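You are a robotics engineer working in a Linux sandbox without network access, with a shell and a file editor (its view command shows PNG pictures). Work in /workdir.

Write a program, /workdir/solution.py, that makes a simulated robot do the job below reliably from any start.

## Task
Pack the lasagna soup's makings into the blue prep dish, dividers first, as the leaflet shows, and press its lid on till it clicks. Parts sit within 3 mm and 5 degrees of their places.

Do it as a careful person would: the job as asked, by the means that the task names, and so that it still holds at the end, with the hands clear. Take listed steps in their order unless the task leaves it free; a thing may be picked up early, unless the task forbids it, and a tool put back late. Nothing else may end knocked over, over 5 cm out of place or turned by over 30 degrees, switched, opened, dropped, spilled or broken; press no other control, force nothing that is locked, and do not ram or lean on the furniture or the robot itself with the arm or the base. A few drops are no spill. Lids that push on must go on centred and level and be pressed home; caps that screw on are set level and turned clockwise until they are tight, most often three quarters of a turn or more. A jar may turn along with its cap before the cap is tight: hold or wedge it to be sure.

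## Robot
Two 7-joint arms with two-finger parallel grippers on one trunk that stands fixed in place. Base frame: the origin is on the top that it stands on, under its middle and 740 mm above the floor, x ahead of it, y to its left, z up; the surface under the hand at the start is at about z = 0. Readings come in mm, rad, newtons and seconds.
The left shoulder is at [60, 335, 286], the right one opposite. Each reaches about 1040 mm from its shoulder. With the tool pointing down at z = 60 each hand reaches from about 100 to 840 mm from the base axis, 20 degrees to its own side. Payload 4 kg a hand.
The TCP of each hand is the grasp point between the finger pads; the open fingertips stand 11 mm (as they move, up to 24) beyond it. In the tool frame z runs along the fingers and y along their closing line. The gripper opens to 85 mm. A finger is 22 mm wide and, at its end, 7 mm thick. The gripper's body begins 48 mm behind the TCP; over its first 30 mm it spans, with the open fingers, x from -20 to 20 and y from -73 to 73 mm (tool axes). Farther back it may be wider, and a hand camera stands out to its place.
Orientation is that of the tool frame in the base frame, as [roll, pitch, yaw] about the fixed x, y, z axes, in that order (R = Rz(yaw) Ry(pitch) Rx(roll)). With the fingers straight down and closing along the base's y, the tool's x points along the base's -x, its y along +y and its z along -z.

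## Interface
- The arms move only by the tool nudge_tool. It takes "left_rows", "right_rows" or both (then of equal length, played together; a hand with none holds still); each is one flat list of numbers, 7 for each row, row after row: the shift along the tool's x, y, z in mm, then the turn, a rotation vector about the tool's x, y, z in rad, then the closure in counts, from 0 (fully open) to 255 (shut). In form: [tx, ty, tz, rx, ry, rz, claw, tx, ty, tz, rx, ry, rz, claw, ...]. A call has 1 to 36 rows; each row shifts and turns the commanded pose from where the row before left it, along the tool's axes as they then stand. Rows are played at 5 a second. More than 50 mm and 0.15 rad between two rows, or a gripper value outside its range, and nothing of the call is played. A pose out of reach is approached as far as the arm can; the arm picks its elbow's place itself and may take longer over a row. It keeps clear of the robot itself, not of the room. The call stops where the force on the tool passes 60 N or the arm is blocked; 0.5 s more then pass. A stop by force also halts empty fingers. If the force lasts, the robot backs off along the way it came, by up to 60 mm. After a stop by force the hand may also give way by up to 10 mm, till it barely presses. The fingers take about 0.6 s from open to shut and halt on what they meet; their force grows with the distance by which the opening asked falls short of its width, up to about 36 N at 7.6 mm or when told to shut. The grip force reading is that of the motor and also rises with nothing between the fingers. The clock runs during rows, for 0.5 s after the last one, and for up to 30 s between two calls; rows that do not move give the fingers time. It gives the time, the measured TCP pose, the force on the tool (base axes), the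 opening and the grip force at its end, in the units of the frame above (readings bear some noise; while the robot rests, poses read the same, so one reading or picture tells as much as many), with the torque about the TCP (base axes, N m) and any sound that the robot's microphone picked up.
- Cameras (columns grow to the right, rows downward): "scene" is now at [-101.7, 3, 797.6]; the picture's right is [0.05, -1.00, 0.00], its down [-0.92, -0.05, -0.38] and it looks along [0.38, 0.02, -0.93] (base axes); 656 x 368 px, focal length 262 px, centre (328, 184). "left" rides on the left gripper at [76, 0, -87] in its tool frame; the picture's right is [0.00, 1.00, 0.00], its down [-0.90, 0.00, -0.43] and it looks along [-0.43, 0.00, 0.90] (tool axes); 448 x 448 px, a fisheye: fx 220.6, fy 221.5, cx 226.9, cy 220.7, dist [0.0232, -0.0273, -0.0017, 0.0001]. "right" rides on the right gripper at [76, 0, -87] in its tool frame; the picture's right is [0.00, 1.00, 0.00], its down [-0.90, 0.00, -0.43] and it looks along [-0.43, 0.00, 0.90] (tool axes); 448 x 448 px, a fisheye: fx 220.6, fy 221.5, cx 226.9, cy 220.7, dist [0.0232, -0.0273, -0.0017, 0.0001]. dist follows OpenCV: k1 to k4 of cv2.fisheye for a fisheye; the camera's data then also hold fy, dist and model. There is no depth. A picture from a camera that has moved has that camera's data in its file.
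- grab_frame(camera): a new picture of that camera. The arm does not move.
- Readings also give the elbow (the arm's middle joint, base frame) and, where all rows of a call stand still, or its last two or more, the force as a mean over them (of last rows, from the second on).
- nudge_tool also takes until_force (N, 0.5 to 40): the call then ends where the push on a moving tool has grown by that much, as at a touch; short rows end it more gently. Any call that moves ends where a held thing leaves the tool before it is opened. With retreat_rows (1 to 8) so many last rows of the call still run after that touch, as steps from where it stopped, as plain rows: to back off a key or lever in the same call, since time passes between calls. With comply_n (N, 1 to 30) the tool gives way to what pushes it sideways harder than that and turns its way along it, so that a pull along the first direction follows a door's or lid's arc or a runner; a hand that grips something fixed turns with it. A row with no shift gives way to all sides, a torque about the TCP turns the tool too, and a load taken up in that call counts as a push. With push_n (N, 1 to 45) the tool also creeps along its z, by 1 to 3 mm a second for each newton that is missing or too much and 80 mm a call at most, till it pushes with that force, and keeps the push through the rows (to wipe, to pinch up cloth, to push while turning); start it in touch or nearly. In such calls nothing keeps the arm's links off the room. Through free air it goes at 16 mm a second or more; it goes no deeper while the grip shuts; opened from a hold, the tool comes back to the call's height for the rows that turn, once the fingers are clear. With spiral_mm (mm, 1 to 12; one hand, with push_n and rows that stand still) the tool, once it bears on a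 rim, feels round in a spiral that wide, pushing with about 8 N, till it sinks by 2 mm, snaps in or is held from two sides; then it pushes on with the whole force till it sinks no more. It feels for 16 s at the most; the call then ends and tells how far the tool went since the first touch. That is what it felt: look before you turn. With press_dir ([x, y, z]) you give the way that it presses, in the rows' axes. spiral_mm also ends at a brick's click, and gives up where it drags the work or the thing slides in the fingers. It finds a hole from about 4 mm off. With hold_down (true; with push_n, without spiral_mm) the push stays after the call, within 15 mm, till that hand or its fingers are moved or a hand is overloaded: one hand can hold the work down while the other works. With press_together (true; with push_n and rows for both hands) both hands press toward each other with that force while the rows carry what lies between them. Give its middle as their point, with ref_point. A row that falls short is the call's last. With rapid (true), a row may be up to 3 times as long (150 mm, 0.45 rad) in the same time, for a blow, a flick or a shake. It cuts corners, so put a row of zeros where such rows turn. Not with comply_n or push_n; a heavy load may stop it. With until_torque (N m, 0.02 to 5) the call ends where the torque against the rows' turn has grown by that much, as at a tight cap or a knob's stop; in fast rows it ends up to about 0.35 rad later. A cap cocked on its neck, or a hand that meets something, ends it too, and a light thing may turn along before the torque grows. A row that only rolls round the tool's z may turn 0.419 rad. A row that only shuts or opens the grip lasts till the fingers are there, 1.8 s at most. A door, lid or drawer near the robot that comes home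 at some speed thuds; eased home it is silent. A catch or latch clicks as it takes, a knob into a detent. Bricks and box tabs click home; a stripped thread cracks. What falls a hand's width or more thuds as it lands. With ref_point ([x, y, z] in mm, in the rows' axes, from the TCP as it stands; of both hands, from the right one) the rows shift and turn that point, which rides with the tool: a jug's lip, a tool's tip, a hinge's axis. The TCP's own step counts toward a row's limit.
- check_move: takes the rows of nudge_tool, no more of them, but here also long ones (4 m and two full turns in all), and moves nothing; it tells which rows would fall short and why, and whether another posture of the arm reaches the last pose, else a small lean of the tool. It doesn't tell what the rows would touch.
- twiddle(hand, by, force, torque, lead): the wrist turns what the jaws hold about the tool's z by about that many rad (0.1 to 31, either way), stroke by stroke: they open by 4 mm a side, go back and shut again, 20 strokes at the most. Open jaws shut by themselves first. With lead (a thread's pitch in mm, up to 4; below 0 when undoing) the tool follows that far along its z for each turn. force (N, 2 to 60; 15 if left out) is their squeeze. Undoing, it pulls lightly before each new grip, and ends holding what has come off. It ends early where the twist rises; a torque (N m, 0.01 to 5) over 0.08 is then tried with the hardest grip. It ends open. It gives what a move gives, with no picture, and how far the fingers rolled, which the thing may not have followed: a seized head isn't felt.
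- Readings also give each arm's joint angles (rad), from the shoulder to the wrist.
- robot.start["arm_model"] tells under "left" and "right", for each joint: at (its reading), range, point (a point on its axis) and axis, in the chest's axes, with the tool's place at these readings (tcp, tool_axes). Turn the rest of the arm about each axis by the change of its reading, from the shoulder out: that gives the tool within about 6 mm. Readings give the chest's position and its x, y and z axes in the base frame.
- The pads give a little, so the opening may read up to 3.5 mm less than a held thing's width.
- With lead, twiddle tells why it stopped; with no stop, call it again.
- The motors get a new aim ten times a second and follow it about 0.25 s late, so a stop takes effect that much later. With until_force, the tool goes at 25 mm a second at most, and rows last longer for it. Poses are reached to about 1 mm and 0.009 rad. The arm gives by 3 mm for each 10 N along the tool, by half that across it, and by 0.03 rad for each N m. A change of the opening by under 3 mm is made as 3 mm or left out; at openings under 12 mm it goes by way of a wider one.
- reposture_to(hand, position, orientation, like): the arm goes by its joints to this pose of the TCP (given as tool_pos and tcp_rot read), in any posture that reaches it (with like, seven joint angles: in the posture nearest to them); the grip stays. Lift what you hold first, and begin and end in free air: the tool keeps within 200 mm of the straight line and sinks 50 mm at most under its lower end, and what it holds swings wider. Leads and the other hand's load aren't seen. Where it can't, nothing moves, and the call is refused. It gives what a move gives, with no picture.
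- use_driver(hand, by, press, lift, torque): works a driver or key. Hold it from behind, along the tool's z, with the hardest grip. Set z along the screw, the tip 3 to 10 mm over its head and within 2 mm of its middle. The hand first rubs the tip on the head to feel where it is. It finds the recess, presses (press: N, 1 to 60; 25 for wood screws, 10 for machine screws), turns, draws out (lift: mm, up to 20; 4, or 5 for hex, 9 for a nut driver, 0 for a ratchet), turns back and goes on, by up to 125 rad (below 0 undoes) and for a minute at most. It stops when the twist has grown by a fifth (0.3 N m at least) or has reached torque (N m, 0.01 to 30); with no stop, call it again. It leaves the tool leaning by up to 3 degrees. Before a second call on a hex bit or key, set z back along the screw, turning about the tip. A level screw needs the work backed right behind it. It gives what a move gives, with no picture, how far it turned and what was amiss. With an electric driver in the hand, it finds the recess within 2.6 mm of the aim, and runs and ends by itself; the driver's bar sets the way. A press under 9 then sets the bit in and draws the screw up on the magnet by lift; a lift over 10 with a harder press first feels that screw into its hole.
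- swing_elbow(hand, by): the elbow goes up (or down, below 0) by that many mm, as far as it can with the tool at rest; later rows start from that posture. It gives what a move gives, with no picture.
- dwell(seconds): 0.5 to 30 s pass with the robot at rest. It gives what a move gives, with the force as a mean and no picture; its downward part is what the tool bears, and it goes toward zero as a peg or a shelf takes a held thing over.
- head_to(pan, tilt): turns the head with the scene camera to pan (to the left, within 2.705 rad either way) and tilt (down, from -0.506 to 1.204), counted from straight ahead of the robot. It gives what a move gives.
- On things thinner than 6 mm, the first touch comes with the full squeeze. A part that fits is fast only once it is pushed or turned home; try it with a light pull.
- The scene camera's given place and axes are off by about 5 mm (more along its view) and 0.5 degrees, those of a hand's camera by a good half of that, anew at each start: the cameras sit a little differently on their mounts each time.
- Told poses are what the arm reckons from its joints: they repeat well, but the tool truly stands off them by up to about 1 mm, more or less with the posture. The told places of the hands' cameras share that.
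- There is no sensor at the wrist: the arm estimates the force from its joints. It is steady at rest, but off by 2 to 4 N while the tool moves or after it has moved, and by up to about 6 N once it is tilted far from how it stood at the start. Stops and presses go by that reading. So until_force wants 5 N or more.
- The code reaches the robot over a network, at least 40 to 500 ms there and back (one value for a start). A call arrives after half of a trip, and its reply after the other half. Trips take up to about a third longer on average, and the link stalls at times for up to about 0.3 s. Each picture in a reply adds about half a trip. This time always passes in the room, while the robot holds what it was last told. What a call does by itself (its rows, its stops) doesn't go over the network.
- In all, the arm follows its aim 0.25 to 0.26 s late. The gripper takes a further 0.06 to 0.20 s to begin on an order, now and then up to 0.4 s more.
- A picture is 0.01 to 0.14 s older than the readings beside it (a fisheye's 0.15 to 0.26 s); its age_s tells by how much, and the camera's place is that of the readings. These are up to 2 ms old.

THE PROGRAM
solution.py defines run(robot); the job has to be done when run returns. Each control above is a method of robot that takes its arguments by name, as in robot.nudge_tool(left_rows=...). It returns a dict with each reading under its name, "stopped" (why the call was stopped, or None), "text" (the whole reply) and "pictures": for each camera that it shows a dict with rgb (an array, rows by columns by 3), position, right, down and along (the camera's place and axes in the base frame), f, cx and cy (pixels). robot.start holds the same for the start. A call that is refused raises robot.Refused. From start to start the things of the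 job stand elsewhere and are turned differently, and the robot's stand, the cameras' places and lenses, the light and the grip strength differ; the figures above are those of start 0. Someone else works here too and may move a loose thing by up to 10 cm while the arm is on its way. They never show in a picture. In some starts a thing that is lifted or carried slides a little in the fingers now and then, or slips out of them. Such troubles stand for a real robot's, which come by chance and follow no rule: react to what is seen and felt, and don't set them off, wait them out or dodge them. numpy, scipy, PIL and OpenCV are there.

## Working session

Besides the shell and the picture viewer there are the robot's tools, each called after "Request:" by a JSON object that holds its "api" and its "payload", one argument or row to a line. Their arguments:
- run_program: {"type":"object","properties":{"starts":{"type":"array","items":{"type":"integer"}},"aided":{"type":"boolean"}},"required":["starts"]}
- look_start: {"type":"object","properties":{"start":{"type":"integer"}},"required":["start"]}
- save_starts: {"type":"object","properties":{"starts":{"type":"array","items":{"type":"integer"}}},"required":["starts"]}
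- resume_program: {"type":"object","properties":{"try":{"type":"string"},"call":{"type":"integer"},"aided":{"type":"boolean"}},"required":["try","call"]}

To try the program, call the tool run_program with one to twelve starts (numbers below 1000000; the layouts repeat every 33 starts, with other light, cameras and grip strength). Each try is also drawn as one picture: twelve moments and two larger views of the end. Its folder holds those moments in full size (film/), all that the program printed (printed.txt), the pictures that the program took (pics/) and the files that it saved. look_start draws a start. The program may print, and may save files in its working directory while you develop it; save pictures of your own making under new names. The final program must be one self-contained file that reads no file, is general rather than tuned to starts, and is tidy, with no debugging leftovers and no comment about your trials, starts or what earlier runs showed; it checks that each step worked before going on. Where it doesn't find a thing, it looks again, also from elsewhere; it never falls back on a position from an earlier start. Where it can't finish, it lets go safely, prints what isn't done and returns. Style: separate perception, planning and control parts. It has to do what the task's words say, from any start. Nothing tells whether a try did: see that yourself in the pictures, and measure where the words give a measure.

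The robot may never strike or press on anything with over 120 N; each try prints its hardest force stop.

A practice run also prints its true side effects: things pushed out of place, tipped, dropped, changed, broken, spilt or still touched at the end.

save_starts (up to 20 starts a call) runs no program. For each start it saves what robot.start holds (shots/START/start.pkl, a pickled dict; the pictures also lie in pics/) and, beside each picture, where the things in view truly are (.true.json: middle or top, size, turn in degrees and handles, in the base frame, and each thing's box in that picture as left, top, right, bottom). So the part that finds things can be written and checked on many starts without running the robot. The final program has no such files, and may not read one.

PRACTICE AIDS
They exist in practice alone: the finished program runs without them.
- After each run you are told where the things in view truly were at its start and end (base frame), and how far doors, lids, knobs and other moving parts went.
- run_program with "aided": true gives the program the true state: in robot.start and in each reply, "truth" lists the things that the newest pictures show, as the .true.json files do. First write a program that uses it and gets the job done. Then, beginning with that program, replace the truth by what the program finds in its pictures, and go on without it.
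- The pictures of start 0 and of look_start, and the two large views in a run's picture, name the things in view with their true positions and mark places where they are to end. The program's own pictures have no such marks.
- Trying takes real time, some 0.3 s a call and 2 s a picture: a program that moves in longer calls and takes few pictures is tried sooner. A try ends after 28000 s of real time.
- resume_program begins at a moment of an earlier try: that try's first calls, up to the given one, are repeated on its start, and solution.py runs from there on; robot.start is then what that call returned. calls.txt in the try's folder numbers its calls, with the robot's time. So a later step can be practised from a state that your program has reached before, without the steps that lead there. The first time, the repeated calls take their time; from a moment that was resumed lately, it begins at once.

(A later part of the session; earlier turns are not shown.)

```bash
cd /workdir; cat src/a_geometry.py src/b_things.py src/c_camera.py
```

```text
"""Pack the lasagna soup's makings into the blue prep dish and press its lid on.

Parts of this file: geometry, the things of the job, perception, planning, control, the job.
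Lengths are in mm and angles in rad. A pose is a 4 x 4 matrix, in the base frame unless told otherwise.
"""
import itertools
from contextlib import suppress
from dataclasses import dataclass, replace
from functools import cache, cached_property

import cv2
import numpy as np
from scipy import ndimage
from scipy.spatial import ConvexHull
from scipy.spatial.transform import Rotation

# ======================================================================================================
# Geometry
# ======================================================================================================

X, Y, Z = np.eye(3)


def unit(v):
    return v / np.maximum(np.linalg.norm(v, axis=-1, keepdims=True), 1e-12)


def wrap(angle, period=2 * np.pi):
    return (angle + period / 2) % period - period / 2


def rotation(rotvec):
    return cv2.Rodrigues(np.array(rotvec, float))[0]


def rotvec_of(matrix):
    return Rotation.from_matrix(matrix[:3, :3]).as_rotvec()


def pose_of(position=(0, 0, 0), rotvec=(0, 0, 0)):
    pose = np.eye(4)
    pose[:3, :3], pose[:3, 3] = rotation(rotvec), position
    return pose


def flat_pose(x, y, z=0.0, yaw=0.0):
    return pose_of((x, y, z), Z * yaw)


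def inverse(pose):
    out = np.eye(4)
    out[:3, :3] = pose[:3, :3].T
    out[:3, 3] = -out[:3, :3] @ pose[:3, 3]
    return out


def moved(pose, points):
    return np.asarray(points, float) @ pose[:3, :3].T + pose[:3, 3]


def shifted(pose, shift):
    out = pose.copy()
    out[:3, 3] += shift
    return out


def at_height(pose, z):
    return shifted(pose, Z * (z - pose[2, 3]))


def yaw_of(pose):
    return np.arctan2(-pose[0, 1], pose[1, 1])


def tilt_of(pose):
    return np.arccos(np.clip(pose[2, 2], -1, 1))


def apart(a, b):
    """Distance and angle between two poses."""
    return np.linalg.norm(a[:3, 3] - b[:3, 3]), np.linalg.norm(rotvec_of(a[:3, :3].T @ b[:3, :3]))


def box_points(xs, ys, zs):
    return np.array(list(itertools.product(xs, ys, zs)), float)


def ring_points(half_x, half_y, radius, z, per_corner=6):
    """A rounded rectangle, counter-clockwise from above; a circle where the radius is the half size."""
    out = []
    for k, (sx, sy) in enumerate(((1, 1), (-1, 1), (-1, -1), (1, -1))):
        for a in (k + (np.arange(per_corner) + 0.5) / per_corner) * np.pi / 2:
            reach = radius / np.cos(np.pi / 4 / per_corner)
            out.append((sx * (half_x - radius) + reach * np.cos(a), sy * (half_y - radius) + reach * np.sin(a), z))
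    return np.array(out)


def segment_gaps(a0, a1, b0, b1):
    """Shortest distances between segments a and b; the arguments broadcast."""
    da, db, w = a1 - a0, b1 - b0, a0 - b0
    aa, bb, ab = (da * da).sum(-1) + 1e-9, (db * db).sum(-1) + 1e-9, (da * db).sum(-1)
    aw, bw = (da * w).sum(-1), (db * w).sum(-1)
    s = np.clip((ab * bw - bb * aw) / np.maximum(aa * bb - ab * ab, 1e-6), 0, 1)
    t = np.clip((ab * s + bw) / bb, 0, 1)
    s = np.clip((ab * t - aw) / aa, 0, 1)
    return np.linalg.norm(w + s[..., None] * da - t[..., None] * db, axis=-1)


class Solid:
    """A convex body, given by points."""

    def __init__(self, points, planes=None):
        self.points = np.asarray(points, float)
        if planes is None:
            planes = np.unique(np.round(ConvexHull(self.points).equations, 5), axis=0)
        self.planes = planes

    def at(self, pose):
        return Solid(moved(pose, self.points), self.planes @ inverse(pose))

    def gaps(self, points):
        """How far points lie outside (never more than the true distance); below 0 inside."""
        return (points @ self.planes[:, :3].T + self.planes[:, 3]).max(-1)

    def hides(self, eye, points, margin):
        """Whether the body, grown by margin, lies between the eye and each point."""
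        start = self.planes[:, :3] @ eye + self.planes[:, 3] - margin
        slope = (points - eye) @ self.planes[:, :3].T
        with np.errstate(divide="ignore", invalid="ignore"):
            t = -start / slope
        enter = np.where(slope < 0, t, 0).max(-1)
        leave = np.where(slope >= 0, t, 1).min(-1)
        return np.maximum(enter, 0) < np.minimum(leave, 1)


class Backdrop:
    """A body that spoils the edges of whatever is seen in front of it, too."""

    def __init__(self, body):
        self.body = body

    def hides(self, eye, points, margin):
        return self.body.hides(eye, eye + 4 * (points - eye), margin)


class Rod:
    """A segment with a radius."""

    def __init__(self, a, b, radius):
        self.a, self.b, self.radius = np.asarray(a, float), np.asarray(b, float), radius

    def gaps(self, points):
        return segment_gaps(points, points, self.a, self.b) - self.radius

    def hides(self, eye, points, margin):
        return segment_gaps(eye, points, self.a, self.b) < self.radius + margin


# ======================================================================================================
# The things of the job
# ======================================================================================================

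FLOOR, DIVIDER_TOP, RIM = 6.0, 54.0, 58.0  # heights in the dish
PLATE = 5.0  # the height at which the sausages wait
CROSSING = 30.0  # where the dividers cross, along the dish from its middle
SLOT = 24.0  # from the holder's middle to each of its slots
SKIRT, LID_TOP, KNOB = 8.0, 11.0, 34.0  # the lid's inner depth, the height of its plate, its knob's width
SHEET_FOOT, SHEET_TOP = np.array([0, -96.5, 0]), np.array([0, 44.5, 265])  # the leaflet's slope
FULL_TURN, HALF_TURN, ROUND = 2 * np.pi, np.pi, 0.0


def block(length, width, height, x=0.0, y=0.0, z=0.0):
    return Solid(box_points((x - length / 2, x + length / 2), (y - width / 2, y + width / 2), (z, z + height)))


def frustum(foot_radius, top_radius, low, high):
    return Solid(np.vstack([ring_points(r, r, r, z, 4) for r, z in ((foot_radius, low), (top_radius, high))]))


@dataclass(eq=False)
class Thing:
    """A thing's frame lies under its middle, with x along it. The dish's x points to its small compartments."""
    name: str
    shape: str
    size: tuple
    period: float  # it looks the same after this turn
    place: np.ndarray = None  # its pose in the dish, as the leaflet shows it
    solids: list = None
    rest: float = 0.0  # the height of its underside where it waits
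    pose: np.ndarray = None  # where it was last seen
    sided: bool = False  # whether it is known which way round it stands
    packed: bool = False
    lost: bool = False  # it is somewhere near `pose`, any way up
    first_pose: np.ndarray = None
    attempts: int = 0  # to take it
    tried_grips: tuple = ()  # those with which it was to be taken while it lay awkwardly

    def __post_init__(self):
        self.solids = self.solids or [block(*self.size)]

    @property
    def is_divider(self):
        return self.shape in ("long", "short")

    @property
    def middle(self):
        return pose_of(Z * self.size[2] / 2)

    @property
    def corners(self):
        return np.vstack([solid.points for solid in self.solids])

    def bodies(self, pose=None):
        return [solid.at(self.pose if pose is None else pose) for solid in self.solids]

    def spun(self, pose, rotvec):
        return pose @ self.middle @ pose_of(rotvec=rotvec) @ inverse(self.middle)

    def righted(self, pose):
        """Of the poses that look like `pose`, the most upright one, with its y as level as can be."""
        axis, count = (Z, 360) if self.period == ROUND else (X, {"sausage": 360, "noodles": 2}.get(self.shape, 1))
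        return max((self.spun(pose, axis * FULL_TURN * k / count) for k in range(count)), key=lambda p: p[2, 2] - abs(p[2, 1]))

    def nearest_alike(self, pose, to):
        """Of the poses that look like `pose`, the one that is turned most like `to`."""
        turn = yaw_of(inverse(pose) @ to)
        return pose @ flat_pose(0, 0, 0, turn - wrap(turn, self.period) if self.period else turn)


class Kit:
    """All things of the job; `parts` go into the dish in this order."""

    def __init__(self):
        walls = [block(220, 5, RIM, y=y) for y in (-77.5, 77.5)] + [block(5, 160, RIM, x=x) for x in (-107.5, 107.5)]
        stand = np.array([end + X * x for end in (SHEET_FOOT, SHEET_TOP, -SHEET_FOOT) for x in (-210, 210)])
        tub = [frustum(23, 27.5, 0, 42)]
        link = [Solid(np.vstack([ring_points(r, r, r, way * x, 3)[:, [2, 0, 1]] + 14 * Z
                                 for x, r in ((41, 13.7), (50, 10.5), (54.5, 4)) for way in (-1, 1)]))]
        self.dish = Thing("prep dish", "dish", (220, 160, RIM), FULL_TURN, solids=walls)
        self.leaflet = Thing("leaflet", "leaflet", (420, 193, 265), FULL_TURN, solids=[Solid(stand)])
        self.holder = Thing("divider holder", "holder", (100, 84, 20), FULL_TURN)
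        self.parts = [
            Thing("long divider", "long", (209, 4, 48), FULL_TURN, flat_pose(0, 0, FLOOR), rest=FLOOR),
            Thing("short divider", "short", (149, 4, 48), HALF_TURN, flat_pose(CROSSING, 0, FLOOR, np.pi / 2), rest=FLOOR),
            Thing("first sausage", "sausage", (109, 29, 28), HALF_TURN, flat_pose(-38, 54, FLOOR), link, PLATE),
            Thing("second sausage", "sausage", (109, 29, 28), HALF_TURN, flat_pose(-38, 22, FLOOR), link, PLATE),
            Thing("noodle bundle", "noodles", (114, 50, 26), HALF_TURN, flat_pose(-38, -38, FLOOR)),
            Thing("onion tub", "onion", (55, 55, 42), ROUND, flat_pose(68, 38, FLOOR, -np.pi / 4), tub),
            Thing("spinach tub", "spinach", (55, 55, 42), ROUND, flat_pose(68, -38, FLOOR, np.pi / 4), tub)]
        self.lid = Thing("lid", "lid", (229, 169, 33), HALF_TURN, flat_pose(0, 0, RIM - SKIRT),
                         [block(229, 169, LID_TOP), frustum(KNOB / 2, KNOB / 2, LID_TOP, 33)])
        self.things = [self.leaflet, self.dish, self.holder, *self.parts, self.lid]

    def known(self, but=()):
        return [thing for thing in self.things if thing.pose is not None and not thing.lost and thing not in but]

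    def goal(self, part):
        return self.dish.pose @ part.place

    def filled_dish(self):
        return [self.dish, *(thing for thing in self.things if thing.packed)]

    def twins(self, thing):
        return [part for part in self.parts if part.shape == thing.shape and part is not thing and not part.packed]

    def in_dish(self, part):
        """Where a part's middle is in the dish's frame; None if it is not in or over the dish."""
        middle = (inverse(self.dish.pose) @ part.pose @ part.middle)[:3, 3]
        return middle if (np.abs(middle[:2]) < np.array(self.dish.size[:2]) / 2).all() else None

    def lies_well(self, part):
        """Whether a part stands upright, as it does when it waits or is packed."""
        return tilt_of(part.pose) < 1e-3 and part.pose[2, 3] < FLOOR + 1

    def in_own_compartment(self, part):
        """Whether a part lies well within the compartment, or a divider within the grooves, that it belongs in."""
        middle = self.in_dish(part)
        if middle is None or not self.lies_well(part):
            return False
        if part.is_divider:
            distance, angle = apart(part.nearest_alike(part.pose, self.goal(part)), self.goal(part))
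            return distance < 6 and angle < 0.05
        return ((middle[:2] - [CROSSING, 0]) * (part.place[:2, 3] - [CROSSING, 0]) > 0).all()

    def overlap(self, part, pose):
        """How deep a part in a pose would reach into the table or into a thing that is sure to be there."""
        corners = moved(pose, part.corners)
        points = np.vstack([corners, (corners[:, None] + corners).reshape(-1, 3) / 2])
        sure = [near for near in self.known([part]) if near.packed or near is self.leaflet or near.shape == part.shape]
        return -min([corners[:, 2].min(), *(body.gaps(points).min() for near in sure for body in near.bodies())])

    def rest_on(self, part, pose):
        """Note a part that was found lying anyhow. Where it is about flat on a known level, it is taken to lie on it."""
        part.pose, part.lost = pose, False
        x, y, z = (pose @ part.middle)[:3, 3]
        levels = [0.0] + [PLATE] * (part.shape == "sausage") + [FLOOR] * part.is_divider
        levels = levels if self.in_dish(part) is None else [FLOOR]
        for roll in (0, np.pi / 2, -np.pi / 2) if part.is_divider else [0]:
            upright, half = part.spun(pose, X * roll), part.size[1 if roll else 2] / 2
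            level = min(levels, key=lambda level: abs(level + half - z))
            if abs(level + half - z) < 4 and tilt_of(upright) < (0.16 if part.period == ROUND or part.is_divider else 0.07):
                part.pose = part.spun(flat_pose(x, y, level + half - part.size[2] / 2, yaw_of(upright)), -X * roll)
                part.rest = level

    def note(self, thing, pose):
        """Note where a thing is seen. What is packed goes along with the dish."""
        if thing is self.dish and thing.pose is not None:
            pose = replace(thing, period=HALF_TURN).nearest_alike(pose, thing.pose)
            for part in self.things:
                if part.packed:
                    part.pose = pose @ inverse(thing.pose) @ part.pose
        if thing is self.holder:
            for divider, side in zip(self.parts, (SLOT, -SLOT)):
                divider.pose = pose @ flat_pose(0, side, divider.rest)
        thing.pose, thing.lost = pose, False
        thing.first_pose = pose if thing.first_pose is None else thing.first_pose

# ======================================================================================================
# Perception: pictures and their tints
# ======================================================================================================

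FISHEYE_FIELD = 1.02  # how far from the axis a fisheye's picture is usable
TABLE = np.array([[-120.0, -680.0], [860.0, 680.0]])  # the part of the top on which things are looked for


def ramp(value, zero, one):
    return np.clip((value - zero) / (one - zero), 0, 1)


def sample(image, uv, outside=None):
    """An image's values at pixel places, of any shape."""
    flat = uv.reshape(-1, 2).astype(np.float32)
    rows = np.pad(flat, ((0, -len(flat) % 512 + 512), (0, 0))).reshape(-1, 512, 2)
    border = cv2.BORDER_REPLICATE if outside is None else cv2.BORDER_CONSTANT
    out = cv2.remap(image, rows, None, cv2.INTER_LINEAR, borderMode=border, borderValue=outside or 0)
    return out.reshape(-1, *image.shape[2:])[:len(flat)].reshape(uv.shape[:-1] + image.shape[2:])


def redness(rgb):
    return np.log((rgb[..., 0] + 6) / (rgb[..., 1] + 6))


def yellowness(rgb):
    return np.log((rgb[..., 1] + 6) / (rgb[..., 2] + 6))


def brightness(rgb):
    return np.log(rgb.mean(-1) + 6)


class View:
    """A picture with its camera's pose (x right, y down). Colours are scaled so that the table's grey is 128."""

    def __init__(self, picture, pose=None, robot_parts=(), tool=None):
        self.rgb = np.asarray(picture["rgb"], np.float32)
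        self.focal = np.array([picture["f"], picture.get("fy", picture["f"])], float)
        self.centre = np.array([picture["cx"], picture["cy"]], float)
        self.bend = np.array([*picture["dist"][::-1], 1.0]) if picture.get("model") == "fisheye" else None
        axes = np.column_stack([picture[key] for key in ("right", "down", "along")])
        self.pose = pose_of(picture["position"], rotvec_of(axes)) if pose is None else pose
        self.tool, self.tints = tool, {}

        height, width = self.rgb.shape[:2]
        self.coarse = np.dstack(np.meshgrid(np.arange(1.0, width, 3), np.arange(1.0, height, 3)))
        rays = self.rays(self.coarse)
        self.ground = self.eye + rays * self.eye[2] / np.maximum(-rays[..., 2:], 0.05)
        usable = ~self.covered(robot_parts, 1.0)
        if self.bend is not None:
            usable &= np.linalg.norm((self.coarse - self.centre) / self.focal, axis=-1) < FISHEYE_FIELD
        usable[[0, -1]] = usable[:, [0, -1]] = False
        self.usable = usable
        self.rgb *= 128 / self.grey()

    @property
    def eye(self):
        return self.pose[:3, 3]

    def project(self, points, pose=None):
        local = moved(inverse(self.pose if pose is None else pose), points)
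        if self.bend is None:
            return self.centre + self.focal * local[..., :2] / np.maximum(local[..., 2:], 1.0)
        off = np.maximum(np.hypot(local[..., :1], local[..., 1:2]), 1e-9)
        angle = np.minimum(np.arctan2(off, local[..., 2:]), 1.5)
        return self.centre + self.focal * local[..., :2] * (angle * np.polyval(self.bend, angle ** 2) / off)

    def rays(self, uv):
        flat = (uv - self.centre) / self.focal
        depth = np.ones_like(flat[..., :1])
        if self.bend is not None:
            bent = angle = np.clip(np.linalg.norm(flat, axis=-1, keepdims=True), 1e-9, 1.3)
            for _ in range(4):
                angle = bent / np.polyval(self.bend, angle ** 2)
            depth = bent / np.tan(angle)
        return unit(np.concatenate([flat, depth], -1)) @ self.pose[:3, :3].T

    def covered(self, bodies, margin):
        """On the coarse grid of pixels, where any of the bodies is in front of the table."""
        out = np.zeros(self.ground.shape[:2], bool)
        for body in bodies:
            out |= body.hides(self.eye, self.ground, margin)
        return out

    def grey(self):
        """The table's colour: the commonest of the dull ones."""
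        on_table = ((self.ground[..., :2] > TABLE[0]) & (self.ground[..., :2] < TABLE[1])).all(-1)
        colours = sample(cv2.blur(self.rgb, (3, 3)), self.coarse[self.usable & (on_table | (on_table.mean() < 0.1))])
        tone, middle = np.column_stack([redness(colours), yellowness(colours)]), np.zeros(2)
        for radius in (0.35, 0.2, 0.1, 0.06):
            distance = np.linalg.norm(tone - middle, axis=1)
            dull = distance <= max(radius, np.percentile(distance, 10))
            middle = np.median(tone[dull], 0)
        return np.maximum(np.median(colours[dull], 0), 10)

    def sees(self, points, blockers=(), margin=1.5):
        """Which of the points lie in the picture with neither the robot nor a blocker in front of them."""
        seen = sample(self.usable.astype(np.float32), (self.project(points) - 1) / 3, 0.0) > 0.9
        for body in blockers:
            seen[seen] = ~body.hides(self.eye, points[seen], margin)
        return seen

    def pixels(self, length):
        """About how many pixels a length on the table takes, as an odd number."""
        return int(length * self.focal[0] / (1.1 * max(self.eye[2] - 30, 60))) // 2 * 2 + 1

    def tint(self, name):
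        """For each pixel, from 0 to 1, how much it looks like the named stuff."""
        if name not in self.tints:
            self.tints[name] = TINTS[name](self).astype(np.float32)
        return self.tints[name]

    @cached_property
    def tone(self):
        """Hue (degrees), saturation, and brightness against the table."""
        smooth = cv2.GaussianBlur(self.rgb, (0, 0), 0.6)
        red, yellow = redness(smooth), yellowness(smooth)
        return np.degrees(np.arctan2(yellow, red)), np.hypot(red, yellow), brightness(smooth) - np.log(134)

    def morphed(self, image, operation, size):
        return cv2.morphologyEx(image, operation, np.ones((max(self.pixels(size), 3),) * 2, np.uint8))

    def coloured(self, hue, width, dull, vivid):
        return ramp(np.abs(wrap(self.tone[0] - hue, 360)), 1.6 * width, width) * ramp(self.tone[1], dull, vivid)

    def pale(self, size, faint, clear):
        """Colourless patches, narrower than `size`, that are lighter than what lies around them."""
        light = np.log(cv2.GaussianBlur(self.rgb, (0, 0), 0.6).min(-1) + 6)
        return ramp(self.morphed(light, cv2.MORPH_TOPHAT, size), faint, clear) * ramp(self.tone[1], 0.4, 0.25) * ramp(self.tone[2], -0.7, -0.3)


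TINTS = {
    "blue": lambda view: view.coloured(-133, 25, 0.08, 0.22),
    "orange": lambda view: view.coloured(48, 14, 0.45, 0.65),
    "stripe": lambda view: np.maximum(view.tint("orange"), view.coloured(46, 16, 0.2, 0.35) * ramp(
        view.morphed(redness(cv2.blur(view.rgb, (3, 3))), cv2.MORPH_TOPHAT, 16), 0.04, 0.12)),
    "wood": lambda view: view.coloured(52, 18, 0.15, 0.28),
    "brown": lambda view: view.morphed(view.coloured(38, 20, 0.15, 0.35) * ramp(view.tone[2], 0.15, -0.1), cv2.MORPH_CLOSE, 8),
    "yellow": lambda view: view.coloured(72, 10, 0.25, 0.45),
    "red": lambda view: view.coloured(2, 16, 0.3, 0.55),
    "straw": lambda view: view.coloured(84, 22, 0.06, 0.16),
    "green": lambda view: view.coloured(133, 22, 0.1, 0.3),
    "ice": lambda view: view.coloured(-155, 35, 0.03, 0.08) * ramp(view.tone[1], 0.35, 0.22) * ramp(view.tone[2], -0.5, -0.1),
    "line": lambda view: view.pale(16, 0.03, 0.18),
    "white": lambda view: view.pale(90, 0.08, 0.25) * ramp(view.tone[2], -0.05, 0.15),
    "pale straw": lambda view: np.maximum(view.tint("white"), view.tint("straw")),
    "paper": lambda view: ramp(view.tone[1], 0.16, 0.08) * ramp(view.tone[2], -0.15, 0.2),
    "print": lambda view: ramp(view.morphed(view.tone[2], cv2.MORPH_BLACKHAT, 150), 0.15, 0.45)}

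# ======================================================================================================
# Perception: matching patterns of tints
# ======================================================================================================

UNSEEN = 0.3  # what a probe reads where the picture tells nothing


def reading(view, tint, blur, hidden):
    """A tint, smoothed over `blur` mm, and neutral where the robot or a hidden patch is."""
    image, side = view.tint(tint), view.pixels(blur)
    if tint == "line":
        image = cv2.dilate(image, np.ones((side, side), np.uint8))
    shown = cv2.resize((view.usable & ~hidden).astype(np.float32), None, fx=3, fy=3)
    shown = cv2.copyMakeBorder(shown, 0, 3, 0, 3, cv2.BORDER_CONSTANT)[:image.shape[0], :image.shape[1]]
    return UNSEEN + (cv2.blur(image, (side, side)) - UNSEEN) * shown


def scan(views, pattern, turns, area, step, hidden, count=4):
    """Slide a pattern, as (tint, points, weight) groups, over an area of the table in each of the turns (poses).

    `hidden` masks a part of each view. Gives the best few (score, pose) that lie apart from each other.
    """
    pad = int(max(np.linalg.norm(points, axis=1).max() for _, points, _ in pattern) / step) + 2
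    xs, ys = (np.arange(low - pad * step, high + pad * step, step) for low, high in area.T)
    plane = np.dstack(np.meshgrid(xs, ys, 0.0, indexing="ij"))
    rows, columns = len(xs) - 2 * pad, len(ys) - 2 * pad
    images = cache(lambda tint: [reading(view, tint, step, mask) for view, mask in zip(views, hidden)])
    places = cache(lambda z: [view.project(plane + Z * z).astype(np.float32) for view in views])
    layer = cache(lambda tint, z: np.mean([sample(image, uv, UNSEEN) for image, uv in zip(images(tint), places(z))], 0))

    best, which = np.full((rows, columns), -9, np.float32), np.zeros((rows, columns), int)
    for k, turn in enumerate(turns):
        score = np.zeros((rows, columns), np.float32)
        for tint, points, weight in pattern:
            total = np.zeros((rows, columns), np.float32)
            for x, y, z in np.rint(moved(turn, points) / step).astype(int):
                total += layer(tint, z * step)[pad + x:pad + x + rows, pad + y:pad + y + columns]
            score += total * (weight / len(points))
        which[score > best] = k
        best = np.maximum(best, score)
    peaks = np.argwhere(best == ndimage.maximum_filter(best, int(24 / step) | 1))
    peaks = peaks[np.argsort(-best[tuple(peaks.T)])[:count]]
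    return [(float(best[i, k]), shifted(turns[which[i, k]], plane[pad + i, pad + k])) for i, k in peaks]


# ======================================================================================================
# Perception: fitting outlines to edges
# ======================================================================================================


def resample(line, spacing, closed=True):
    """Evenly spaced points along a polyline, and its direction at each."""
    nodes = np.vstack([line, line[:1]]) if closed else np.asarray(line, float)
    steps = np.diff(nodes, axis=0)
    ends = np.concatenate([[0], np.cumsum(np.linalg.norm(steps, axis=1))])
    count = max(int(ends[-1] / spacing), 1)
    s = (np.arange(count) + 0.5) * ends[-1] / count
    k = np.clip(np.searchsorted(ends, s) - 1, 0, len(steps) - 1)
    return nodes[k] + unit(steps[k]) * (s - ends[k])[:, None], unit(steps[k])


def silhouette(points, eye):
    """The outline of a convex body, counter-clockwise as the eye sees it."""
    rays = unit(points - eye)
    back = -unit(rays.mean(0))
    right = unit(np.cross(np.eye(3)[np.abs(back).argmin()], back))
    flat = rays @ np.column_stack([right, np.cross(back, right)]) / np.maximum(-rays @ back, 0.05)[:, None]
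    return points[ConvexHull(flat).vertices]


@dataclass
class Stroke:
    """Points of a model's outline with its direction. Crossing it from left to right, the cue falls by `least` or more."""
    points: np.ndarray
    directions: np.ndarray
    cue: callable
    least: float
    weight: float = 1.0
    slack: float = 0.5  # how far, in mm, the real edge may stray from it


def find_edges(view, pose, stroke, reach):
    """Search across a stroke, by `reach` pixels. Gives the pixels found, the normals there, and how sure each is."""
    uv = view.project(moved(pose, stroke.points))
    along = unit(view.project(moved(pose, stroke.points + 0.5 * stroke.directions)) - uv)
    normals = np.column_stack([-along[:, 1], along[:, 0]])
    step = 0.5
    offsets = np.arange(-reach - 4, reach + 4.01, step)
    grid = uv[:, None, None] + offsets[:, None, None] * normals[:, None, None] \
        + np.array([-1.0, 0.0, 1.0])[:, None] * along[:, None, None]
    profile = stroke.cue(sample(view.rgb, grid).mean(2))
    fall, slope = (-ndimage.gaussian_filter1d(profile, blur / step, axis=1, order=1) * 2.5 / step for blur in (1.0, 0.7))
    merit = np.minimum(fall, 3 * stroke.least + 0.3 * fall) * (np.abs(offsets) <= reach) * (1 - 0.35 * (offsets / (reach + 1)) ** 2)
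    rows, k = np.arange(len(uv)), np.clip(merit.argmax(1), 8, len(offsets) - 9)
    strength = fall[rows, k] / stroke.least
    window = k[:, None] + np.arange(-3, 4)
    k = window[rows, slope[rows[:, None], window].argmax(1)]
    before, peak, after = slope[rows, k - 1], slope[rows, k], slope[rows, k + 1]
    fine = np.clip(0.5 * (before - after) / np.minimum(before - 2 * peak + after, -1e-6), -1, 1)
    return uv + (offsets[k] + fine * step)[:, None] * normals, normals, np.clip(strength - 0.5, 0, 1) * (strength > 1)


@dataclass
class Fit:
    pose: np.ndarray
    support: float  # the share of the outline in sight that lies on edges
    seen: float  # the share of the outline that is in sight
    spread: np.ndarray  # how uncertain the shifts and turns are


def fit_outline(views, outline, start, spread, reaches, blockers=(), pivot=np.zeros(3)):
    """Shift and turn a model, in its own axes and by about `spread`, till its outline lies on the pictures' edges.

    outline(eye) gives the model's strokes for an eye in the model's frame; the model turns about its point `pivot`.
    """
    spread, params = np.array(spread, float) + 1e-6, np.zeros(6)

    def place(p):
        return start @ pose_of(pivot + p[:3], p[3:]) @ pose_of(-pivot)

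    def misses(p):
        return np.concatenate([((view.project(moved(place(p), points)) - found) * normals).sum(1)
                               for view, points, found, normals, *_ in edges])

    for reach in reaches:
        edges, whole = [], 0.0
        for view in views:
            for stroke in outline(moved(inverse(place(params)), view.eye)):
                seen = view.sees(moved(place(params), stroke.points), blockers)
                whole += stroke.weight * len(seen)
                if seen.any():
                    part = replace(stroke, points=stroke.points[seen], directions=stroke.directions[seen])
                    slack = stroke.slack * view.focal[0] / np.linalg.norm(moved(place(params), part.points) - view.eye, axis=1)
                    edges.append((view, part.points, *find_edges(view, place(params), part, reach),
                                  np.full(seen.sum(), stroke.weight), np.maximum(slack, 1.2)))
        if not edges:
            return Fit(start, 0.0, 0.0, spread)
        sure, weights, slack = (np.concatenate([edge[k] for edge in edges]) for k in (4, 5, 6))
        for scale in (reach, reach / 2, reach / 3, reach / 3):
            miss = misses(params)
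            jac = np.column_stack([(misses(params + d) - miss) / d.sum() if size > 1e-5 else 0 * miss
                                   for d, size in zip(np.diag(spread * 1e-3), spread)])
            w = sure * weights / (1 + (miss / scale) ** 2) ** 2
            normal = jac.T @ (w[:, None] * jac) + np.diag(spread ** -2.0)
            params -= np.linalg.solve(normal, jac.T @ (w * miss) + params / spread ** 2)
    support = np.average((np.abs(misses(params)) < slack) & (sure > 0), weights=weights)
    return Fit(place(params), float(support), weights.sum() / whole, np.sqrt(np.diag(np.linalg.inv(normal))))
```

```bash
cd /workdir; cat src/d_looks.py
```

```text
# ======================================================================================================
# Perception: what the things look like
# ======================================================================================================


def spread_along(half_x, half_y, radius, z, spacing):
    return resample(ring_points(half_x, half_y, radius, z), spacing)[0]


def circle(radius, z, count):
    angles = np.arange(count) * 2 * np.pi / count
    return np.column_stack([radius * np.cos(angles), radius * np.sin(angles), np.full(count, float(z))])


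def on_sheet(across, up):
    """Points on the leaflet's page: `across` in mm from its middle, `up` from 0 at its foot to 1."""
    return np.array([SHEET_FOOT + s * (SHEET_TOP - SHEET_FOOT) + X * u for u in across for s in up])


def divider_pattern(tint, half):
    along = np.linspace(4 - half, half - 4, 14)
    return [(tint, box_points(along, [0], (46, 34)), 0.8),
            (tint, box_points(along, (-7, 7), [48]), -0.3),
            (tint, box_points((-half - 12, -half - 6, half + 6, half + 12), [0], [46]), -0.2),
            ("wood", box_points((-36, -12, 12, 36), (14, 26, 38), [14]), 0.2)]


def tub_pattern(tint, rim):
    return [(tint, np.vstack([circle(8, 36, 5), circle(18, 38, 10)]), 0.75), (rim, circle(26, 42, 16), 0.25),
            (tint, circle(36, 42, 12), -0.6), ("wood", circle(12, 38, 6), -0.3)]


PATTERNS = {
    "leaflet": [("print", on_sheet((-165, -135, -65, -35, 35, 65, 135, 165), (0.44, 0.72)), 0.35),
                ("print", on_sheet((-115, -85, 75, 105, 135), (0.12, 0.2)), 0.35),
                ("paper", on_sheet((-190, -170, -25, 20, 185), (0.05, 0.14, 0.23)), 0.2),
                ("paper", on_sheet((130, 160, 190), [0.95]), 0.1),
                ("print", on_sheet((-190, -170, -25, 20, 185), (0.05, 0.14, 0.23)), -0.3),
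                ("paper", np.vstack([on_sheet((-225, 225), (0.05, 0.15, 0.25)), on_sheet((-180, -90, 0, 90, 180), [-0.05])]), -0.2)],
    "dish": [("blue", spread_along(106, 76, 5, RIM - 2, 18), 0.8), ("blue", spread_along(104, 74, 5, 10, 35), 0.2),
             ("blue", spread_along(117, 87, 10, RIM, 18), -0.8)],
    "holder": [("stripe", box_points(np.linspace(-70, 70, 12), [-SLOT], (52, 40)), 0.5),
               ("wood", box_points((-43, -22, 0, 22, 43), (-36, -10, 0, 10, 36), [20]), 0.4),
               ("white", box_points(np.linspace(-100, 100, 14), [SLOT], [52]), 0.2),
               ("wood", spread_along(88, 55, 9, 20, 20), -0.4), ("wood", box_points((-70, -60, 60, 70), (0, SLOT), [30]), -0.2)],
    "long": divider_pattern("line", 104.5),
    "short": divider_pattern("stripe", 74.5),
    "sausage": [("brown", box_points(np.linspace(-46, 46, 9), (-7, 0, 7), [16]), 1.0),
                ("brown", spread_along(61, 19, 19, 14, 12), -0.7), ("orange", box_points((-40, 0, 40), [0], [20]), -0.1)],
    "noodles": [("yellow", box_points((-50, -37, -24, 24, 37, 50), (-18, 0, 18), [26]), 0.7),
                ("red", box_points((-7, 7), (-18, 0, 18), [26]), 0.3), ("yellow", spread_along(66, 34, 9, 26, 15), -0.5)],
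    "onion": tub_pattern("straw", "line"),
    "spinach": tub_pattern("green", "green"),
    "lid": [("line", spread_along(113, 83, 3, 8, 14), 0.7), ("ice", np.vstack([circle(4, 33, 3), circle(11, 32, 6)]), 0.3),
            ("line", spread_along(98, 68, 3, 8, 25), -0.25), ("line", spread_along(128, 98, 9, 8, 30), -0.25),
            ("ice", circle(32, 33, 8), -0.15)]}


def blueness(rgb):
    return rgb @ np.float32([-1, 0, 1])


def warmth(rgb):
    return rgb @ np.float32([1, 0, -1])


def faint_red(rgb):
    return 3 * np.arcsinh(rgb @ np.float32([1, 0, -0.4]) / 3)


def greenness(rgb):
    return rgb @ np.float32([-0.5, 1, -0.5])


def ruddiness(rgb):
    return -greenness(rgb)


def whiteness(rgb):
    return rgb.min(-1)


def iciness(rgb):
    return rgb.mean(-1) + 2 * np.minimum(blueness(rgb), 20)


def darkness(rgb):
    return -brightness(rgb)


def ball_points(centre, radius):
    return np.vstack([circle(radius * np.cos(a), radius * np.sin(a), 24) for a in np.linspace(-1.5, 1.5, 13)]) + centre


DISH_HULL = np.vstack([ring_points(109, 79, 6, 0)] + [ring_points(109.7 - d, 79.7 - d, 6 - d, RIM - 2.5 + 2.5 * np.sin(a))
                                                      for a in np.linspace(0, np.pi / 2, 5) for d in [2.5 - 2.5 * np.cos(a)]])
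NOODLE_HULL = box_points((-56.5, 56.5), (-24.6, 24.6), (1.5, 24.1))
TUB_HULL = np.vstack([circle(23, 0, 48), circle(27.5, 42, 48)])
LID_HULL = np.vstack([ring_points(114.5, 84.5, 1, z) for z in (0, SKIRT)])


@cache
def sausage_hull(radius):
    return np.vstack([ball_points((way * (54.2 - radius), 0, 14), radius) for way in (-1, 1)])


def contour(hull, eye, spacing, cue, least, weight=1.0):
    return Stroke(*resample(silhouette(hull, eye), spacing), cue, least, weight)


def rim(points, eye, spacing, cue, least, weight=1.0):
    """A stroke along a level, counter-clockwise loop."""
    return Stroke(*resample(points if eye[2] > points[0, 2] else points[::-1], spacing), cue, least, weight)


def kept(stroke, which):
    return replace(stroke, points=stroke.points[which], directions=stroke.directions[which])


def dish_outline(eye):
    """The rim's outer edge against the table, and its inner edge on the sides whose outer wall is in sight."""
    outer = contour(DISH_HULL, eye, 3, blueness, 6)
    inner = rim(ring_points(105.2, 75.2, 2, RIM - 1.5)[::-1], eye, 3, brightness, 0.08, 0.5)
    facing = (np.cross(Z, inner.directions) * (eye - inner.points)).sum(1) > 8
    return [kept(outer, outer.points[:, 2] > RIM - 4), kept(inner, facing)]


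def divider_outline(half, cue, least, notched):
    def across(x, z, way):
        return Stroke(box_points([x], (-0.5, 0, 0.5), [z]), np.tile(way * Y, (3, 1)), cue, least, 3.0)

    def outline(eye):
        if abs(eye[1]) > 0.3 * (eye[2] - 48):
            return [contour(box_points((-half, half), (-2, 2), (0, 48)), eye, 2.5, cue, least)]
        sides = [Stroke(*resample(np.array([(-half, -2, 48), (half, -2, 48)]) * [way, way, 1], 2.0, False), cue, least)
                 for way in (-1, 1)]
        ends = [across(way * half, 4 if way * eye[0] > half and abs(eye[1]) < 4 else 48, way) for way in (-1, 1)]
        way = np.sign(CROSSING - eye[0])
        return sides + ends + [across(CROSSING - way * 4.5, 48, way)] * notched
    return outline


def noodle_outline(eye):
    band = [np.array([(way * 13.8, -way * 20, 25), (way * 13.8, way * 20, 25)]) for way in (-1, 1)]
    return [replace(contour(NOODLE_HULL, eye, 2, warmth, 10), slack=1.0)] + [Stroke(*resample(line, 2, False), ruddiness, 8) for line in band]


def shaded_sausage_outline(eye):
    """In the dish its flanks are nearly black, and only its ends show their colour."""
    flanks, ends = contour(sausage_hull(14.7), eye, 1.5, faint_red, 1.4), contour(sausage_hull(12.5), eye, 1.5, warmth, 7, 1.5)
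    return [replace(kept(stroke, (np.abs(stroke.points[:, 0]) < 44) == (stroke is flanks)), slack=1.0) for stroke in (flanks, ends)]


def tub_rim(eye, height=42, cue=whiteness):
    return [rim(circle(27.5, height, 48), eye, 2, cue, 8), rim(circle(25.5, height, 48)[::-1], eye, 2, cue, 8)]


def lid_outline(eye):
    return [contour(LID_HULL, eye, 3, iciness, 8), rim(circle(16.5, 32, 40), eye, 2, iciness, 8, 0.6)]


OUTLINES = {
    "leaflet": lambda eye: [contour(on_sheet((-210, 210), (0, 1)), eye, 5, whiteness, 8)],
    "dish": dish_outline,
    "long": divider_outline(103.9, whiteness, 8, True),
    "short": divider_outline(73.9, warmth, 7, False),
    "sausage": lambda eye: [contour(sausage_hull(13.5), eye, 1.5, warmth, 7)],
    "noodles": noodle_outline,
    "onion": tub_rim,
    "spinach": lambda eye: [contour(TUB_HULL, eye, 2, greenness, 5)],
    "lid": lid_outline}

IN_DISH_OUTLINES = {
    **OUTLINES,
    "sausage": shaded_sausage_outline,
    "spinach": lambda eye: tub_rim(eye, 41, lambda rgb: rgb[..., 1])}
IN_DISH_BIAS = {"sausage": 0.5}  # how much farther along the dish a shape seems to lie than it does


def attitudes(rolls, pitches):
    return [pose_of(rotvec=Y * pitch) @ pose_of(rotvec=X * roll) for roll in rolls for pitch in pitches]


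def tub_bulk(tint):
    return [(tint, np.vstack([circle(14, z, 6) for z in (8, 21, 34)]), 1.0)]


def divider_bulk(tint, half):
    return [(tint, box_points(np.linspace(5 - half, half - 5, 12), [0], (7, 24, 41)), 1.0)]


def loose_onion_outline(eye):
    return [contour(TUB_HULL, eye, 2, whiteness, 6)] + (tub_rim(eye)[1:] if eye[2] > 90 else [])


QUARTER = np.linspace(0, np.pi / 2, 4)
ATTITUDES = {  # how a thing that has fallen may lie; the first few are the ways on a bare table
    "long": attitudes(QUARTER[[3, 0, 1, 2]], [0]) + attitudes(QUARTER, (-0.2, 0.2)),
    "short": attitudes(QUARTER[[3, 0, 1, 2]], [0]) + attitudes(QUARTER, (-0.3, 0.3)),
    "sausage": attitudes([0], (0, 0.6, 0.3, 0.9, 1.25)),
    "noodles": attitudes(QUARTER[[0, 3, 1, 2]], [0]) + attitudes(QUARTER, (-0.45, 0.45)),
    "onion": attitudes([0], (0, 1.46, np.pi, 0.5, 1.0, 2.0, 2.6)),
    "spinach": attitudes([0], (0, 1.46, np.pi, 0.5, 1.0, 2.0, 2.6)),
    "lid": attitudes([0], (0, 0.15, 0.3)) + attitudes((0.18, 0.36), (0, -0.18, 0.18))}
LIFTS = (3.0, 18.0, 36.0, 54.0)  # how high its lowest point may be
BULKS = {  # the tints inside of a thing
    "long": divider_bulk("white", 104),
    "short": divider_bulk("orange", 74),
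    "sausage": [("brown", box_points(np.linspace(-46, 46, 9), (-7, 0, 7), [14]), 1.0)],
    "noodles": [("yellow", box_points((-50, -38, -26, 26, 38, 50), (-18, 0, 18), (7, 19)), 0.8),
                ("red", box_points([0], (-18, 0, 18), (7, 19)), 0.2)],
    "onion": tub_bulk("pale straw"),
    "spinach": tub_bulk("green")}
LOOSE_OUTLINES = {**OUTLINES, "onion": loose_onion_outline, "noodles": lambda eye: noodle_outline(eye)[:1]}


def loose_pattern(thing, attitude):
    """A pattern for a thing in some attitude: its tints inside of it, and the main one nowhere in a ring around it."""
    if thing.shape not in BULKS:
        return [(tint, moved(attitude, points), weight) for tint, points, weight in PATTERNS[thing.shape]]
    ring, directions = resample(silhouette(moved(attitude, thing.corners), 2000 * Z), max(thing.size) / 10)
    return [(tint, moved(attitude, points), weight) for tint, points, weight in BULKS[thing.shape]] \
        + [(BULKS[thing.shape][0][0], ring + 9 * unit(np.cross(directions, Z)), -0.8)]
```

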